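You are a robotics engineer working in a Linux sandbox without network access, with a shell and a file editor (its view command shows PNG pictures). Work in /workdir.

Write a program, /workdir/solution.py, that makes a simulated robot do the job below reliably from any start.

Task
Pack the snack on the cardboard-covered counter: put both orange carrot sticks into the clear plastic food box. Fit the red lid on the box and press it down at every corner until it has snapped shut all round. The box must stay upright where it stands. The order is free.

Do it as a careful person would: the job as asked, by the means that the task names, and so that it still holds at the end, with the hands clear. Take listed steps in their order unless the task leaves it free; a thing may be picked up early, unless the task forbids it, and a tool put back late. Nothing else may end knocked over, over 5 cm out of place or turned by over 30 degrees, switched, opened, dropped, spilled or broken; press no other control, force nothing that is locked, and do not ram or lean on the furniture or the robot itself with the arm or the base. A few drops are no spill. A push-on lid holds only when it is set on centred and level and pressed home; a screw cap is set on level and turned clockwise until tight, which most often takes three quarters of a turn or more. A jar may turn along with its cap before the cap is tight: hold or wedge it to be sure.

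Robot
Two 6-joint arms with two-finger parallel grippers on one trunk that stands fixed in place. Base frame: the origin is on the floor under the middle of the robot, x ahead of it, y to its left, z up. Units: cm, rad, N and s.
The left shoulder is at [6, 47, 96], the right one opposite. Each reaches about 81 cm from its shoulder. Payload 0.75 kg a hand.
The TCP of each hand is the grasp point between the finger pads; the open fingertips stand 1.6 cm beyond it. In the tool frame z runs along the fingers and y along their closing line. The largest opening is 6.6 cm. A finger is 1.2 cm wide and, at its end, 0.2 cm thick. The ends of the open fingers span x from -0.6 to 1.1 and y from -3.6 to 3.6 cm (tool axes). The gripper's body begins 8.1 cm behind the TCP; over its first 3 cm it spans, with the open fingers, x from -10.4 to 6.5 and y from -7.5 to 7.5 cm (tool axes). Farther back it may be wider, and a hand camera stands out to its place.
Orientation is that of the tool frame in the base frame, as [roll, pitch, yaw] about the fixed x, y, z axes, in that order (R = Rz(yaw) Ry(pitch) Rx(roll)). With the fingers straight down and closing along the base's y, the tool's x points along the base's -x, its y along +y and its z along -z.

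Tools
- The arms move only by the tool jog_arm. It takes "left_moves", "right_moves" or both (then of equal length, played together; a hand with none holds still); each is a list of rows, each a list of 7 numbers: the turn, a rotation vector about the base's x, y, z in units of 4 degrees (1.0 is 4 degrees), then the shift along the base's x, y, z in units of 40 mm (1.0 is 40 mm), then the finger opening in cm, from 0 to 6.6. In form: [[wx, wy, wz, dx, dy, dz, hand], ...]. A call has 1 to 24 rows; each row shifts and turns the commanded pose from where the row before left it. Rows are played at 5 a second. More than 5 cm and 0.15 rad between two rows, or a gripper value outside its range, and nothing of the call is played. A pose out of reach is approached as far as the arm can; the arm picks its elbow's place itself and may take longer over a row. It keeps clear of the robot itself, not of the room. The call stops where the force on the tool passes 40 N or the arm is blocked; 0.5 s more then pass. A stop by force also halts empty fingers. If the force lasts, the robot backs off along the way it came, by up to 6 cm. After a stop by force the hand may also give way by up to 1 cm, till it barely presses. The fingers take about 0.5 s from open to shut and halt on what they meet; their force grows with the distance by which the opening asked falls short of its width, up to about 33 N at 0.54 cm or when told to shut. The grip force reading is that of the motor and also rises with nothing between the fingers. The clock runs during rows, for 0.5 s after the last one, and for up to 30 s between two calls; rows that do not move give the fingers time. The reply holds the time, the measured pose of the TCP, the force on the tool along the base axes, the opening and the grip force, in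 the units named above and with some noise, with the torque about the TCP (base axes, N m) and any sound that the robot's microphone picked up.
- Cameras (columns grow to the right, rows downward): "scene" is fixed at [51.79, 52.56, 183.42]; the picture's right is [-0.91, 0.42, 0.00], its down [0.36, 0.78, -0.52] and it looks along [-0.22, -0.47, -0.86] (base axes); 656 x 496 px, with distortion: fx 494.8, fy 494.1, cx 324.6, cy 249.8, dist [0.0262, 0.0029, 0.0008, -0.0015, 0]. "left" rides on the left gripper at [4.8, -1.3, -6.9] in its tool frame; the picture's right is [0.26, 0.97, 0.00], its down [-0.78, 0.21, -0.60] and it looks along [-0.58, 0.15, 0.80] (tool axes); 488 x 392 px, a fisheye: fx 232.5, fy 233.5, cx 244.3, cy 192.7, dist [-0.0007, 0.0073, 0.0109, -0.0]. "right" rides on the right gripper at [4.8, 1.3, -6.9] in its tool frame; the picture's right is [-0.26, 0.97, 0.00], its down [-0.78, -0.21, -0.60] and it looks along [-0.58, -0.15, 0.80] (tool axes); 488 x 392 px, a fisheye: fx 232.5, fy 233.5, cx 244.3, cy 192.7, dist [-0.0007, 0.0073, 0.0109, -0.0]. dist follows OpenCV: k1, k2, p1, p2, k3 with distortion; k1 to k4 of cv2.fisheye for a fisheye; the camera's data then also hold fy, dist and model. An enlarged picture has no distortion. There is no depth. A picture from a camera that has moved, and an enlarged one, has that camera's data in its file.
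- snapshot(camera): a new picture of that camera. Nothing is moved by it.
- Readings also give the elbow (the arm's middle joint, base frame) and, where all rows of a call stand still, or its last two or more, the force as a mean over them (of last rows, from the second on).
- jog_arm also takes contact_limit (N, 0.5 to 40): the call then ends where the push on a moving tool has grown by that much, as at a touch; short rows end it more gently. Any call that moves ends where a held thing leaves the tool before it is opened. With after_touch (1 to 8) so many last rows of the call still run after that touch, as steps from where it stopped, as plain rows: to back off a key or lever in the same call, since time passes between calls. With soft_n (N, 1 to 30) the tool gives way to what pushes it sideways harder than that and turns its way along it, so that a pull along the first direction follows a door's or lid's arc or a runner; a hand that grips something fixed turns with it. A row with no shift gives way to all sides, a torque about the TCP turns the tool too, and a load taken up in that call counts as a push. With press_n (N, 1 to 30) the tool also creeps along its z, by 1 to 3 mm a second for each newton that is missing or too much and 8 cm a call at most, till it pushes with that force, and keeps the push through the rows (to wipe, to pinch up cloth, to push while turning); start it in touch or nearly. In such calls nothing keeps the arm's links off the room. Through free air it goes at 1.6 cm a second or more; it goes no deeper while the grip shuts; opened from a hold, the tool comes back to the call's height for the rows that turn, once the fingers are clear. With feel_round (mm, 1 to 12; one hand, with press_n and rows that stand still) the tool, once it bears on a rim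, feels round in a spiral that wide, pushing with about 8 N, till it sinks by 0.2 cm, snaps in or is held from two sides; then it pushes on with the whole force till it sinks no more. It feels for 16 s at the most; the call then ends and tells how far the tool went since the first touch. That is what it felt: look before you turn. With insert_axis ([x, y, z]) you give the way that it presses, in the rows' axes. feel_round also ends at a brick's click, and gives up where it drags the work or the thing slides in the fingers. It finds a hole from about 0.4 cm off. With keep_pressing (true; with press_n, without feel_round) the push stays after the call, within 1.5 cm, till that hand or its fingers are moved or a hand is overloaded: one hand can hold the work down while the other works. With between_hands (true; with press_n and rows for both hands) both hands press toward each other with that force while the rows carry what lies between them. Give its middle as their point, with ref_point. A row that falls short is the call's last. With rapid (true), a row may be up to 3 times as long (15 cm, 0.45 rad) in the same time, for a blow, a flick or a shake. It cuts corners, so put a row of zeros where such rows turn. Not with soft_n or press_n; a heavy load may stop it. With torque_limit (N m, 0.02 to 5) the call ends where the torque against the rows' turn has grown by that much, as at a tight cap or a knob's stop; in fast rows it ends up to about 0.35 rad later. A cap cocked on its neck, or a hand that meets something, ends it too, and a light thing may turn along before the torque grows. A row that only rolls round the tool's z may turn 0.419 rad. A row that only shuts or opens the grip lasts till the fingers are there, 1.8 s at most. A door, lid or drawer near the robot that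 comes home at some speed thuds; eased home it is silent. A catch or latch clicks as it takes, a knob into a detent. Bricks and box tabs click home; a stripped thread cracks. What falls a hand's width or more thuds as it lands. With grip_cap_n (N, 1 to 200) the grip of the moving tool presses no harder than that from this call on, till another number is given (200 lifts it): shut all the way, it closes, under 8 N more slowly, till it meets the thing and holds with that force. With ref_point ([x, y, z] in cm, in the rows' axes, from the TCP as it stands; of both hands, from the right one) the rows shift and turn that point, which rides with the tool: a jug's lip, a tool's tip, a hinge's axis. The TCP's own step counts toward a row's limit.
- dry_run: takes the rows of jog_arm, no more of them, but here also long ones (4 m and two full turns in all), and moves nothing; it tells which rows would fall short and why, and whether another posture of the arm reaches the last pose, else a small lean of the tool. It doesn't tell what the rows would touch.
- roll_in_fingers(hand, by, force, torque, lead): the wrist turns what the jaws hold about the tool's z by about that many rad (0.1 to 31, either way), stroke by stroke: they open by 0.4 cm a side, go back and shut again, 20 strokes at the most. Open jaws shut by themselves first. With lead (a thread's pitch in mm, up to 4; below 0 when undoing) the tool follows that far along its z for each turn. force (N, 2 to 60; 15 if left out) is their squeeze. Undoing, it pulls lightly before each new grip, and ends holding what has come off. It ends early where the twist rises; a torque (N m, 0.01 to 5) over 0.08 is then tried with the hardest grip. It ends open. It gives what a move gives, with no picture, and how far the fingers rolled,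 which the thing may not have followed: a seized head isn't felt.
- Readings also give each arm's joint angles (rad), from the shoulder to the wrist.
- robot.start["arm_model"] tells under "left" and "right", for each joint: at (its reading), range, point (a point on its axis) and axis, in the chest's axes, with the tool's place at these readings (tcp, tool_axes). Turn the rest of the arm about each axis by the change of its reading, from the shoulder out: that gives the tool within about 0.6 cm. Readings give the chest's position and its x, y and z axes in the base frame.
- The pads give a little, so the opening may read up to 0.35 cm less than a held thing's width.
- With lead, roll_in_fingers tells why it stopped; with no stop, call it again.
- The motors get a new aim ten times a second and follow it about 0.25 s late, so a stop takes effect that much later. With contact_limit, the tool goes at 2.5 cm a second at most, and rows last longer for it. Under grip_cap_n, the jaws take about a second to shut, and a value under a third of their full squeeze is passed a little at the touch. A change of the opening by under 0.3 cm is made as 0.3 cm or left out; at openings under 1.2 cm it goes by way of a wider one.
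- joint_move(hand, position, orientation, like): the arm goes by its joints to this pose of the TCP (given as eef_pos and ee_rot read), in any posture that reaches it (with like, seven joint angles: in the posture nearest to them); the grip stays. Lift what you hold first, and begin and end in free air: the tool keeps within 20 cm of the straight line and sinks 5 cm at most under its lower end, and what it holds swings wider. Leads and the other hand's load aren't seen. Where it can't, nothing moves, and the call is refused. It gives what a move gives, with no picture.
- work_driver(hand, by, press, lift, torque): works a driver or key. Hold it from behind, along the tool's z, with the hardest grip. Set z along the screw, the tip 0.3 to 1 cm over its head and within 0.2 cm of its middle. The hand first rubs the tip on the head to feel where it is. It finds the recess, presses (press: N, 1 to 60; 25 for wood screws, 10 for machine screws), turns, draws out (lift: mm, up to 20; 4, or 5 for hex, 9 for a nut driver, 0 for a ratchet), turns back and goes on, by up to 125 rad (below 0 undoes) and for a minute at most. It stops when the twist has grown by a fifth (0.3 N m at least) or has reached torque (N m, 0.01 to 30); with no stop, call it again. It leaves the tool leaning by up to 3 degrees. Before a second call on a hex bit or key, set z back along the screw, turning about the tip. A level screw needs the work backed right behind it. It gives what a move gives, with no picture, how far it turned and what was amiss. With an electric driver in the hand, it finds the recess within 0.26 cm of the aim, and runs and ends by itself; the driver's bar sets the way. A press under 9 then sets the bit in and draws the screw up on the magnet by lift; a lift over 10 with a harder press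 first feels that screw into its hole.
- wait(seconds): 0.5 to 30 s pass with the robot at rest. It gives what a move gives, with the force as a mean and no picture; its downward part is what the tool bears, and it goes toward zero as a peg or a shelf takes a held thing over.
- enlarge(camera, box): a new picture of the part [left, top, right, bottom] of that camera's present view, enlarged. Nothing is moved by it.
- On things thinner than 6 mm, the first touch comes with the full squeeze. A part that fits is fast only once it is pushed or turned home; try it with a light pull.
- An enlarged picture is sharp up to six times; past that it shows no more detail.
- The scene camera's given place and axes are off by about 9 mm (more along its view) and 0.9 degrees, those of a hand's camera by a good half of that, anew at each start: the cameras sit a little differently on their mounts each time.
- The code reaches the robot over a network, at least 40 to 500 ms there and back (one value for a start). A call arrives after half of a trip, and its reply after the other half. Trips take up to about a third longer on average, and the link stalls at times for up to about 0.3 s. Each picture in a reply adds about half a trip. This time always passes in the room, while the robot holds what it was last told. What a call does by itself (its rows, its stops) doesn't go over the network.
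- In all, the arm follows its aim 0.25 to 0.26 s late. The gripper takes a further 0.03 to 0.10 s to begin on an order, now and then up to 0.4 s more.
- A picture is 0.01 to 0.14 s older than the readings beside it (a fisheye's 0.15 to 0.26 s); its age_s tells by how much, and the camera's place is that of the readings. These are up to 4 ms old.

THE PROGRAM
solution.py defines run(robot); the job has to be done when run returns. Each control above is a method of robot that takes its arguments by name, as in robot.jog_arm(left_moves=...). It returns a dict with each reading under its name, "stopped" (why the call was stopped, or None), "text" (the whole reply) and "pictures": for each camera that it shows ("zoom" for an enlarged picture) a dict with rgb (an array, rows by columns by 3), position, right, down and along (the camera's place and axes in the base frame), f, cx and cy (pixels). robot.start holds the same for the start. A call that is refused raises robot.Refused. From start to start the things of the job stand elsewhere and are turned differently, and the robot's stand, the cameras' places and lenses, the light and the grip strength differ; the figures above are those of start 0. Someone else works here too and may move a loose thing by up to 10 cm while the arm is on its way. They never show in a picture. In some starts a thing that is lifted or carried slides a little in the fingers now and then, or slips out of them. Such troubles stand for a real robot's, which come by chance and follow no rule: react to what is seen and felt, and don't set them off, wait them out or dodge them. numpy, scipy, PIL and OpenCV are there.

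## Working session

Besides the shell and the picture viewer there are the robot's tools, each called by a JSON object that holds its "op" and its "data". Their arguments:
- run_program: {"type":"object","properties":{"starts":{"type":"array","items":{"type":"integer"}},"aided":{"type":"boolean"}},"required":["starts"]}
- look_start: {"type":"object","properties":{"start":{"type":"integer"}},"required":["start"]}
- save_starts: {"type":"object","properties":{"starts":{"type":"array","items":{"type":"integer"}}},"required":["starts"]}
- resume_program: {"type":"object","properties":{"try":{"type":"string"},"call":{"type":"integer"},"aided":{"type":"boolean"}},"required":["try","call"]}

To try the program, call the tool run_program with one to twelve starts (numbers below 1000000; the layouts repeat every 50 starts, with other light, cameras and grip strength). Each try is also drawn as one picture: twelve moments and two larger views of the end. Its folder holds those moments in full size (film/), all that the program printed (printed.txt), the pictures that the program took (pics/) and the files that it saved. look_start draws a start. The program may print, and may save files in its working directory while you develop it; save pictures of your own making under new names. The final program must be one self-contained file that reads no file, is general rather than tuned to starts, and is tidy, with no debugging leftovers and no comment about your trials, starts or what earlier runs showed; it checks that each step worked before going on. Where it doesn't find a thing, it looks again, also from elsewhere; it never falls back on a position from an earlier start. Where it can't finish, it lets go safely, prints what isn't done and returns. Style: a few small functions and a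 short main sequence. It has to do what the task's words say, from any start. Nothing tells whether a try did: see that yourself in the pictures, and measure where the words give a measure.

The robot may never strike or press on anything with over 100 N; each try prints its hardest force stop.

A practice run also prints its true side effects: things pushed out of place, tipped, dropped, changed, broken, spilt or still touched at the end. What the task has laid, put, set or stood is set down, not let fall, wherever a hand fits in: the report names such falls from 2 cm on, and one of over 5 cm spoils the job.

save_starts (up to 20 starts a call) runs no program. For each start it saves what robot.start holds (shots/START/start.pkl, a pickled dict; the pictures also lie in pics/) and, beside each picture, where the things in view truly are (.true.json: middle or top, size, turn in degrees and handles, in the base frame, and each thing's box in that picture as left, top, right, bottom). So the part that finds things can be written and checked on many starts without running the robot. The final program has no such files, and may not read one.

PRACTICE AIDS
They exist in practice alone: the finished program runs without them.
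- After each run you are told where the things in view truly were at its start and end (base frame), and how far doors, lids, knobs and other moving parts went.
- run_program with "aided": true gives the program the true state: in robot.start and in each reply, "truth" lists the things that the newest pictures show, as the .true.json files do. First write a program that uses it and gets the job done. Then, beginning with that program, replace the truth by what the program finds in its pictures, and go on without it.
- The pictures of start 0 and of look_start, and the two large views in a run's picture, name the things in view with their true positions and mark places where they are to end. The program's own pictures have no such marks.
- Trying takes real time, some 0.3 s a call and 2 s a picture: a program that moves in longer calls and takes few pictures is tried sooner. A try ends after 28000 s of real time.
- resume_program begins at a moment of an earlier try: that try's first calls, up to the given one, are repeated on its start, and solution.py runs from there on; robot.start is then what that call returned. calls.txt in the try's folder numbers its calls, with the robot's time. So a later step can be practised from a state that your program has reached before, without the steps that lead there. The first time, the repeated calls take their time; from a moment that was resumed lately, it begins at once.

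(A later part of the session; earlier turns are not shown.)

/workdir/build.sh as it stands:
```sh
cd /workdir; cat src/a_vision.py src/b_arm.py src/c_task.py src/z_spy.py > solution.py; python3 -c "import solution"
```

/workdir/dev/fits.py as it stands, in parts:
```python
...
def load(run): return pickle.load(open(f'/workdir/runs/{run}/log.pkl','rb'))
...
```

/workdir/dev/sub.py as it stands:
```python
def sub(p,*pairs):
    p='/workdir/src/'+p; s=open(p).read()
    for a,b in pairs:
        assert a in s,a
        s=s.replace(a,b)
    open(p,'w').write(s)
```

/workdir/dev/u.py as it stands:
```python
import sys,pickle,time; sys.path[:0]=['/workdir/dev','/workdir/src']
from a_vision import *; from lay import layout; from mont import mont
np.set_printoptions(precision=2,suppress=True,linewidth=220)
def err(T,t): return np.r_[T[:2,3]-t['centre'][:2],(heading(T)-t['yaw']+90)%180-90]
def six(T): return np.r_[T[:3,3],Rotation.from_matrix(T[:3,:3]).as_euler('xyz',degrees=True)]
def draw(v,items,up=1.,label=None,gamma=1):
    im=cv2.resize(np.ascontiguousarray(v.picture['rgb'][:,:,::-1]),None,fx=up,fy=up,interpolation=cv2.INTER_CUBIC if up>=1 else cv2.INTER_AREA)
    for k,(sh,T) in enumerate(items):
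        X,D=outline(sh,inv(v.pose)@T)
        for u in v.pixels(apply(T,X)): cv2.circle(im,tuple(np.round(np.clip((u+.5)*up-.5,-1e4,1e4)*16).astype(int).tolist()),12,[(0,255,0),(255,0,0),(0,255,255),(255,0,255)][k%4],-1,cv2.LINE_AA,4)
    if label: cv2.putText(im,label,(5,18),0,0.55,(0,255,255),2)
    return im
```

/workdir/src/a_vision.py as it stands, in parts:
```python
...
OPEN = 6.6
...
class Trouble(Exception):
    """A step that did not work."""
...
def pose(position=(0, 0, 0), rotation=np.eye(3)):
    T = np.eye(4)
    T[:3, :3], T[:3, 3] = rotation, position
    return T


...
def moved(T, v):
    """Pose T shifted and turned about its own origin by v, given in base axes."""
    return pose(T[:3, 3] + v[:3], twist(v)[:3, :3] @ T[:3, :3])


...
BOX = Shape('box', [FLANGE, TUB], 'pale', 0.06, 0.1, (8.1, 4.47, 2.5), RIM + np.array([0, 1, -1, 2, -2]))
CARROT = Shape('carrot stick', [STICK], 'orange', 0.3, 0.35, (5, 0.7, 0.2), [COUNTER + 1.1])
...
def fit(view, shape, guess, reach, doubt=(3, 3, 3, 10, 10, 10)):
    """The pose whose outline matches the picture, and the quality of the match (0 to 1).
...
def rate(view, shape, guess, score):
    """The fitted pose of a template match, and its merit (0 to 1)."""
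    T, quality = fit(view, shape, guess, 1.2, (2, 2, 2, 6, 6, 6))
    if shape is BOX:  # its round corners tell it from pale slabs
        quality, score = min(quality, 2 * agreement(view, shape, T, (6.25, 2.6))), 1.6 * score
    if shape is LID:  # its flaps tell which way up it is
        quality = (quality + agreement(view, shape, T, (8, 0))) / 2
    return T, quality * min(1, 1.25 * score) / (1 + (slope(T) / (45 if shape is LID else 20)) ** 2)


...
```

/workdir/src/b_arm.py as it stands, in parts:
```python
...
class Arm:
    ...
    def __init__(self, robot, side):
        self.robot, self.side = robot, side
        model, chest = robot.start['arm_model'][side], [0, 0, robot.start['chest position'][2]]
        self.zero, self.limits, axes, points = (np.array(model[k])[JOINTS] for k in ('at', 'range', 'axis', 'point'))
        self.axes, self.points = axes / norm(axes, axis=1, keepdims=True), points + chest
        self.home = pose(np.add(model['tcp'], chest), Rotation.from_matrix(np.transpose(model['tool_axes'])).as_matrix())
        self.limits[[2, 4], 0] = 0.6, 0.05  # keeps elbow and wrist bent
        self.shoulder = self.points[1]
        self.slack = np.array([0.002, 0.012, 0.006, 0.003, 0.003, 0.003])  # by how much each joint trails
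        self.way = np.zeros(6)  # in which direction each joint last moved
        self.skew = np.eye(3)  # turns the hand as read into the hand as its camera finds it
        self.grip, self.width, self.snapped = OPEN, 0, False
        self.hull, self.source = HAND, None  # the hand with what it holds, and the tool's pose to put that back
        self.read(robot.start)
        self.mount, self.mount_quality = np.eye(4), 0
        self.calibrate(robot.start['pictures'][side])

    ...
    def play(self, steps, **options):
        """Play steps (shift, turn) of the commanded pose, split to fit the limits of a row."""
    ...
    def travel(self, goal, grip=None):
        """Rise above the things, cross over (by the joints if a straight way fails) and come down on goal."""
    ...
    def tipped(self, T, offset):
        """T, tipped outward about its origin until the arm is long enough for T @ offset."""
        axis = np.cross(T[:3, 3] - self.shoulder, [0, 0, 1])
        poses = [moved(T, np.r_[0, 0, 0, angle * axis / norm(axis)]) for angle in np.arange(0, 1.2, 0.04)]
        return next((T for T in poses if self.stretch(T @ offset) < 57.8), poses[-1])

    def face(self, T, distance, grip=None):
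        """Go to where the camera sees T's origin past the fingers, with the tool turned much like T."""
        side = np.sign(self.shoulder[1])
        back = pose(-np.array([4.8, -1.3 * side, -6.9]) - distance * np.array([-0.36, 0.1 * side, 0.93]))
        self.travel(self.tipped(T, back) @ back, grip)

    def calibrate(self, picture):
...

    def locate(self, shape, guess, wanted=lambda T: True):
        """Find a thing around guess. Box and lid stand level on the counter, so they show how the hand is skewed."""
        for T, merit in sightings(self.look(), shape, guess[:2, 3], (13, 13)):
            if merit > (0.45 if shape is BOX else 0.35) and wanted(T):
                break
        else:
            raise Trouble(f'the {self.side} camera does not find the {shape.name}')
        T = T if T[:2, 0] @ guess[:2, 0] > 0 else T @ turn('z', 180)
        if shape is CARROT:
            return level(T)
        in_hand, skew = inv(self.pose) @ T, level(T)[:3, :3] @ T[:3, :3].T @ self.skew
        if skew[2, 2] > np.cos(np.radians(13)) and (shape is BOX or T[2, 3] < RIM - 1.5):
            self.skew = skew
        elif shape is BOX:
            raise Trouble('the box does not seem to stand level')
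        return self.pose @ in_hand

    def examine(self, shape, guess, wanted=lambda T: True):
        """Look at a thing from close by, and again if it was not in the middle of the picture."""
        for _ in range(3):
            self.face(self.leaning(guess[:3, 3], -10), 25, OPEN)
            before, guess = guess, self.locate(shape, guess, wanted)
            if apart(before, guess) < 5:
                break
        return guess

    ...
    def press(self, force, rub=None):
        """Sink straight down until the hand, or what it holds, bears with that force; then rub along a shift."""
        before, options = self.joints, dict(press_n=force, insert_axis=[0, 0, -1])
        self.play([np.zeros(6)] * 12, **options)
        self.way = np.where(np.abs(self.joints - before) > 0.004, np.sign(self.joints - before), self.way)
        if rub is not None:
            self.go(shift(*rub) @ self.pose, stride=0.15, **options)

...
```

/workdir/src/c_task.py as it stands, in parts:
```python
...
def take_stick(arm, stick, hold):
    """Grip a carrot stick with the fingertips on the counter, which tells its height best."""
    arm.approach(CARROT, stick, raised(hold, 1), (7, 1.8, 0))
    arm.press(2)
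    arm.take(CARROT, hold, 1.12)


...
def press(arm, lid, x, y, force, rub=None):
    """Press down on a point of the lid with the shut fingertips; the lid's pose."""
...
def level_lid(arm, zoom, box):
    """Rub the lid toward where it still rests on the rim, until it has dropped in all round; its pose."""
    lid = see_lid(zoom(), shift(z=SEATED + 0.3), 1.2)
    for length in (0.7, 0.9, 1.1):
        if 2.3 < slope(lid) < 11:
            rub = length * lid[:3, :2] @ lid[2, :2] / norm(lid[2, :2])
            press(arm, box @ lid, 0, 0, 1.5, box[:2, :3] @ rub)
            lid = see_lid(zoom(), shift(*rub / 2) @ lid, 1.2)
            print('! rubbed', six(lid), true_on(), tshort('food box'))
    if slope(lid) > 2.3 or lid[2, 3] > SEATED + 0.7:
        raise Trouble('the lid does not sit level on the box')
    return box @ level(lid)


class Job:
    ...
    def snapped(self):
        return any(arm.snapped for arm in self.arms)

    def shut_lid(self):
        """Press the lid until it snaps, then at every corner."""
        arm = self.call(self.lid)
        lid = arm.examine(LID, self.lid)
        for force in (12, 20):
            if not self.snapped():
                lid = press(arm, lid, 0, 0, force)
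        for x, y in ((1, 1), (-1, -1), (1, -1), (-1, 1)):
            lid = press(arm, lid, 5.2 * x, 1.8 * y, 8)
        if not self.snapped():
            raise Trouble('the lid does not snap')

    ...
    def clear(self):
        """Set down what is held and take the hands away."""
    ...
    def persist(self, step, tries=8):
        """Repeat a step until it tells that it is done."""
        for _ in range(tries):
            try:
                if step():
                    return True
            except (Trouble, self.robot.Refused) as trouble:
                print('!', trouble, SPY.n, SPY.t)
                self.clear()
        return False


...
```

```bash
cd /workdir/dev && python3 - <<'E'
from fits import *
import glob,os
for run in sorted(os.listdir('../runs')):
    if not run.startswith(('042','029','037','036')): continue
    try: L=[e for e in load(run) if e[0]=='call']
    except Exception as ex: continue
    for i,(_,name,k,r) in enumerate(L):
        if k.get('press_n')==2:
            s='left' if 'left_moves' in k else 'right'
            p=L[i-1][3]; n=L[i+1][3]
            print(run,i,s[0],'before',np.array(p[s+'_eef_pos']),np.array(p[s+'_force']).round(),'after',np.array(r[s+'_eef_pos']),np.array(r[s+'_force']).round(),'dt %.1f'%(r['t']-p['t']),'grip',n[s+'_opening'],n[s+'_eef_pos'][2])
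E
```

```text
029_start53 28 l before [47.72 17.58 93.51] [-19.  11.   4.] after [47.76 17.59 93.51] [-11.   6.  10.] dt 3.0 grip 1.09 93.51
029_start53 79 l before [36.96 16.58 94.2 ] [-1.  2. -9.] after [37.13 16.29 93.94] [ 6. -4.  5.] dt 2.9 grip 1.1 93.91
029_start57 25 l before [32.14 21.47 93.35] [ 11. -10.  -1.] after [32.21 21.44 93.05] [ 7. -6. 10.] dt 3.1 grip 1.09 93.06
029_start57 70 l before [38.29 15.76 93.6 ] [ 2. -3.  6.] after [38.31 15.77 93.03] [-4.  3.  2.] dt 3.0 grip 1.09 93.02
029_start60 25 l before [33.69 20.46 94.61] [ 2. -1.  6.] after [33.61 20.4  93.72] [2. 0. 5.] dt 3.0 grip 1.08 93.68
029_start60 73 l before [49.48 15.27 94.8 ] [-8.  6. -1.] after [49.45 15.25 93.42] [ 3. -2.  6.] dt 3.0 grip 1.08 93.39
029_start61 31 l before [44.   24.26 93.52] [ 7. -4.  0.] after [43.99 24.25 93.49] [13. -7.  8.] dt 3.0 grip 1.09 93.48
029_start61 75 l before [43.88 31.63 93.84] [ 2. -1.  7.] after [43.87 31.65 93.21] [ 4. -2.  9.] dt 3.0 grip 1.09 93.17
029_start62 23 l before [27.99 23.1  93.07] [ 2. -1. 12.] after [27.98 23.1  93.07] [ 0. -2.  6.] dt 3.3 grip 1.08 93.06
029_start62 65 l before [43.43 33.68 93.58] [2. 1. 4.] after [43.27 33.69 93.17] [-1.  1.  8.] dt 3.2 grip 1.08 93.14
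029_start63 28 l before [45.55 15.91 93.77] [ 3. -4.  6.] after [45.6  15.91 93.18] [-5.  4.  1.] dt 3.0 grip 1.09 93.17
029_start63 37 l before [40.82  1.3  94.5 ] [ 16. -22.   5.] after [40.83  1.35 93.29] [ 17. -21.  10.] dt 3.0 grip 3.5 93.49
029_start63 66 r before [38.76 -0.31 93.6 ] [20. 30.  3.] after [38.75 -0.36 93.33] [10. 17.  7.] dt 3.0 grip 1.09 93.32
029_start63 113 l before [44.52 24.84 94.  ] [ 15. -10.   0.] after [44.48 24.88 93.15] [13. -7.  5.] dt 3.0 grip 1.09 93.12
029_start63 122 l before [39.93  0.87 94.75] [ 5. -7.  6.] after [39.92  0.93 93.3 ] [-5.  6.  1.] dt 3.0 grip 3.54 93.46
029_start63 146 r before [39.91  0.5  94.31] [-18. -24.  -7.] after [40.01  0.49 93.36] [-14. -19.  -5.] dt 3.0 grip 1.09 93.34
029_start63 276 r before [ 36.76 -26.73  98.14] [-4.  3. 39.] after [ 36.33 -26.8   98.23] [3. 0. 8.] dt 3.0 grip 3.6 98.24
029_start65 27 l before [27.08 20.37 93.84] [-1.  1. -7.] after [27.34 20.14 93.67] [ 4. -4.  6.] dt 3.1 grip 1.08 93.62
029_start65 70 l before [43.99 18.97 94.23] [-15.  11.  -2.] after [44.3  18.79 93.28] [ 3. -1. 10.] dt 3.1 grip 1.1 93.27
029_start65 187 r before [ 25.2  -22.58  95.66] [ 3. 11. -5.] after [ 25.28 -22.68  95.42] [-2.  2.  7.] dt 3.1 grip 3.62 95.32
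029_start67 66 l before [30.04 16.52 93.75] [  8. -10.   1.] after [30.05 16.56 93.28] [ 6. -8. 10.] dt 3.1 grip 1.12 93.22
029_start67 108 l before [42.1  23.99 93.62] [ 0. -1. -8.] after [42.35 23.85 93.26] [ 8. -7.  4.] dt 3.1 grip 1.11 93.23
037_start118 92 r before [ 25.67 -20.62  95.37] [-2.  1.  6.] after [ 25.76 -20.67  94.59] [-1. -1.  7.] dt 3.0 grip 3.61 94.45
042_start104 29 l before [33.78 20.43 93.84] [ 12. -10.  -0.] after [33.78 20.39 93.22] [ 7. -6.  4.] dt 3.3 grip 1.1 93.22
042_start104 73 l before [53.81 32.21 94.32] [ 3. -1. -5.] after [53.97 32.24 93.34] [20. -5.  5.] dt 3.3 grip 1.1 93.34
042_start106 31 l before [26.86 28.87 95.06] [10. -8. -0.] after [26.76 28.91 94.48] [ 5. -2.  6.] dt 3.2 grip 0.0 94.46
042_start106 63 l before [31.91 39.58 93.97] [-10.   4.  -2.] after [32.22 39.49 93.47] [1. 1. 8.] dt 3.2 grip 1.08 93.42
042_start106 106 l before [26.95 29.17 95.68] [-8.  8. -5.] after [27.17 29.01 95.21] [ 0. -1.  7.] dt 3.2 grip 0.0 95.08
042_start106 131 l before [26.88 29.   96.05] [12. -8. -1.] after [26.68 29.02 95.44] [ 4. -5.  3.] dt 3.2 grip 0.0 95.42
042_start106 155 l before [26.91 28.24 93.81] [11. -8. -0.] after [26.83 28.2  93.23] [ 6. -6.  4.] dt 3.1 grip 1.08 93.16
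042_start108 24 l before [27.41 31.15 93.78] [-8.  4. -3.] after [27.64 31.01 93.14] [-1. -2.  7.] dt 3.0 grip 1.12 93.12
042_start108 65 l before [43.08 30.13 93.87] [ 4. -2.  6.] after [43.17 30.12 93.07] [ 8. -3. 15.] dt 3.0 grip 1.12 93.07
042_start110 30 l before [49.36 15.47 94.42] [-17.  11.  -5.] after [49.49 15.34 93.38] [ 5. -3. 11.] dt 3.4 grip 1.1 93.38
042_start110 83 l before [33.36 19.87 94.15] [12. -9.  1.] after [33.41 19.94 93.55] [10. -7.  9.] dt 3.5 grip 1.1 93.53
042_start112 27 l before [43.19 33.7  93.33] [16. -5. -1.] after [43.19 33.7  93.2 ] [ 9. -4.  8.] dt 3.2 grip 1.08 93.18
042_start112 68 l before [28.04 23.3  94.43] [-2.  3.  0.] after [28.12 23.2  93.85] [ 0. -0.  6.] dt 3.2 grip 1.08 93.85
042_start114 29 l before [45.32 25.05 93.92] [16. -8.  2.] after [45.24 25.09 93.24] [10. -5. 10.] dt 3.0 grip 1.07 93.19
042_start114 72 l before [36.9  17.25 94.03] [ 2. -1.  7.] after [36.84 17.16 93.25] [ 3. -1. 12.] dt 3.0 grip 1.07 93.26
042_start116 28 l before [36.26 30.69 93.77] [ 2. -1. -8.] after [36.51 30.6  93.56] [ 9. -3.  4.] dt 3.2 grip 1.08 93.55
042_start116 81 l before [40.93  7.19 93.51] [-16.  18.  -5.] after [41.17  7.06 93.04] [-7.  8.  0.] dt 3.2 grip 1.08 93.02
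042_start119 26 l before [37.71 17.42 93.98] [10. -9. -0.] after [37.66 17.5  93.28] [10. -8. 10.] dt 3.0 grip 1.08 93.29
042_start119 69 l before [33.14 35.45 94.03] [-10.   4.  -1.] after [33.5  35.34 93.49] [-0.  0.  7.] dt 3.1 grip 1.12 93.45
042_start122 159 l before [51.44 30.64 94.81] [-22.   6.  -5.] after [51.46 30.58 93.47] [ 4. -0.  6.] dt 3.0 grip 1.08 93.41
042_start124 27 l before [35.   24.31 93.54] [10. -7. -2.] after [34.89 24.38 93.11] [ 9. -6.  8.] dt 3.1 grip 1.09 93.1
042_start124 71 l before [27.88 21.84 93.77] [-7.  9. -0.] after [28.16 21.49 93.18] [ 2. -0.  6.] dt 3.0 grip 1.1 93.1
```

```bash
cd /workdir/dev && python3 - <<'E'
from sub import sub
sub('a_vision.py',
("    T, quality = fit(view, shape, guess, 1.2, (2, 2, 2, 6, 6, 6))\n",
 "    T, quality = fit(view, shape, guess, 1.2, (2, 2, 0.4 if shape is CARROT else 2, 6, 6, 6))\n"))
sub('b_arm.py',
("        self.grip, self.width, self.snapped = OPEN, 0, False\n",
 "        self.grip, self.width, self.snapped = OPEN, 0, False\n        self.aside = 0  # how far round a thing the camera goes to look at it (rad)\n"),
("        self.travel(self.tipped(T, back) @ back, grip)\n",
 "        self.travel(self.tipped(moved(T, np.r_[0, 0, 0, 0, 0, self.aside]), back) @ back, grip)\n"),
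("    def locate(self, shape, guess, wanted=lambda T: True):\n", "    def locate(self, shape, guess, wanted=lambda T: True, least=0.28):\n"),
("            if merit > (0.45 if shape is BOX else 0.35) and wanted(T):\n", "            if merit > least and wanted(T):\n"),
("self.locate(shape, guess, wanted)\n", "self.locate(shape, guess, wanted, 0.45 if shape is BOX else 0.35)\n"),
("""        self.play([np.zeros(6)] * 12, **options)
""", """        for _ in range(4):
            height = self.pose[2, 3]
            self.play([np.zeros(6)] * 10, **options)
            if self.pose[2, 3] > height - 0.2:
                break
"""))
sub('c_task.py',
("    arm.press(2)\n", "    arm.press(3)\n"),
("(0.7, 0.9, 1.1):", "(0.7, 0.9, 1.1, 1.1):"),
("""        if not self.snapped():
            raise Trouble('the lid does not snap')
""", """        if not self.snapped():
            self.lid = None
            raise Trouble('the lid does not snap')
"""),
('''        """Repeat a step until it tells that it is done."""
        for _ in range(tries):
            try:
''', '''        """Repeat a step until it tells that it is done; after a failure the cameras look from elsewhere."""
        failures = 0
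        for _ in range(tries):
            for arm in self.arms:
                arm.aside = (0, 0.25, -0.25)[failures % 3]
            try:
'''),
("""                print('!', trouble, SPY.n, SPY.t)
                self.clear()
""", """                print('!', trouble, SPY.n, SPY.t)
                failures += 1
                self.clear()
"""))
E
cd /workdir && sh build.sh && python3 dev/fake.py 0; cat dev/o.sh dev/h.sh; sed -n 1,60p dev/t65.py
```

```text
! sticks seen 0.00 0 6.700000000000003
! sticks seen 1.00 1 44.10000000000005
! sticks seen 2.00 2 74.90000000000035
! end 175 168.0999999999994
 3.2847585678100586
# o.sh RUN from-pattern : compact view of a log
grep -v "sight \|stick plan" /workdir/runs/$1/out.txt | sed 's/  */ /g; s/\[ /[/g; s/ \]/]/g; s/, /,/g; s/carrot stick/car/; s/(the readings.*//' | cut -c1-${2:-170}
# h.sh RUN... : hooking summary
for r in "$@"; do echo "== $r"; grep "see \|goal\|^!\|lid plan\|held lid\|gripped\|^  box" /workdir/runs/$r/out.txt | sed 's/  */ /g; s/\[ /[/g; s/ \]/]/g; s/, /,/g' | awk '/goal/{n++; next} /lid plan/{n=0} {if (!($1=="see" && n>0 && n<3)) print ($1=="see"?n:""), $0}' | cut -c1-130; done
import pickle, sys, glob, numpy as np
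np.set_printoptions(precision=2, suppress=True, linewidth=200)
for d in sorted(sum([glob.glob('runs/%s_*'%a) for a in sys.argv[1:]],[])):
    L=[e for e in pickle.load(open(d+'/log.pkl','rb')) if e[0]=='call' and 'right_eef_pos' in e[3]]
    def tr(r,n):
        x=[x for x in r.get('truth',[]) if x['name']==n]
        return np.r_[x[0]['centre'],x[0]['yaw'],x[0]['tilt']] if x else np.full(5,np.nan)
    b0=tr(L[0][3],'food box')
    for i,e in enumerate(L):
        m=e[2].get('right_moves')
        if m and abs(m[0][6]-4.3)<1e-6 and L[i-1][3]['right_opening']<2.5:
            a,b,c=L[i-1][3],e[3],L[i+1][3]
            f=[tr(x,'food box') for x in (a,b,c)]; l=tr(a,'lid')
            print(d[5:],'hand',np.subtract(b['right_eef_pos'],a['right_eef_pos']),'Fz',a['right_force'][2],b['right_force'][2],'lidz %.1f'%(l[2]+.9-97.6),'drift %.1f %.1f %.1f'%tuple(np.hypot(*(x-b0)[:2]) for x in f),'tilt',[x[4] for x in f], 'end %.1f'%np.hypot(*(tr(L[-1][3],'food box')-b0)[:2]))
```

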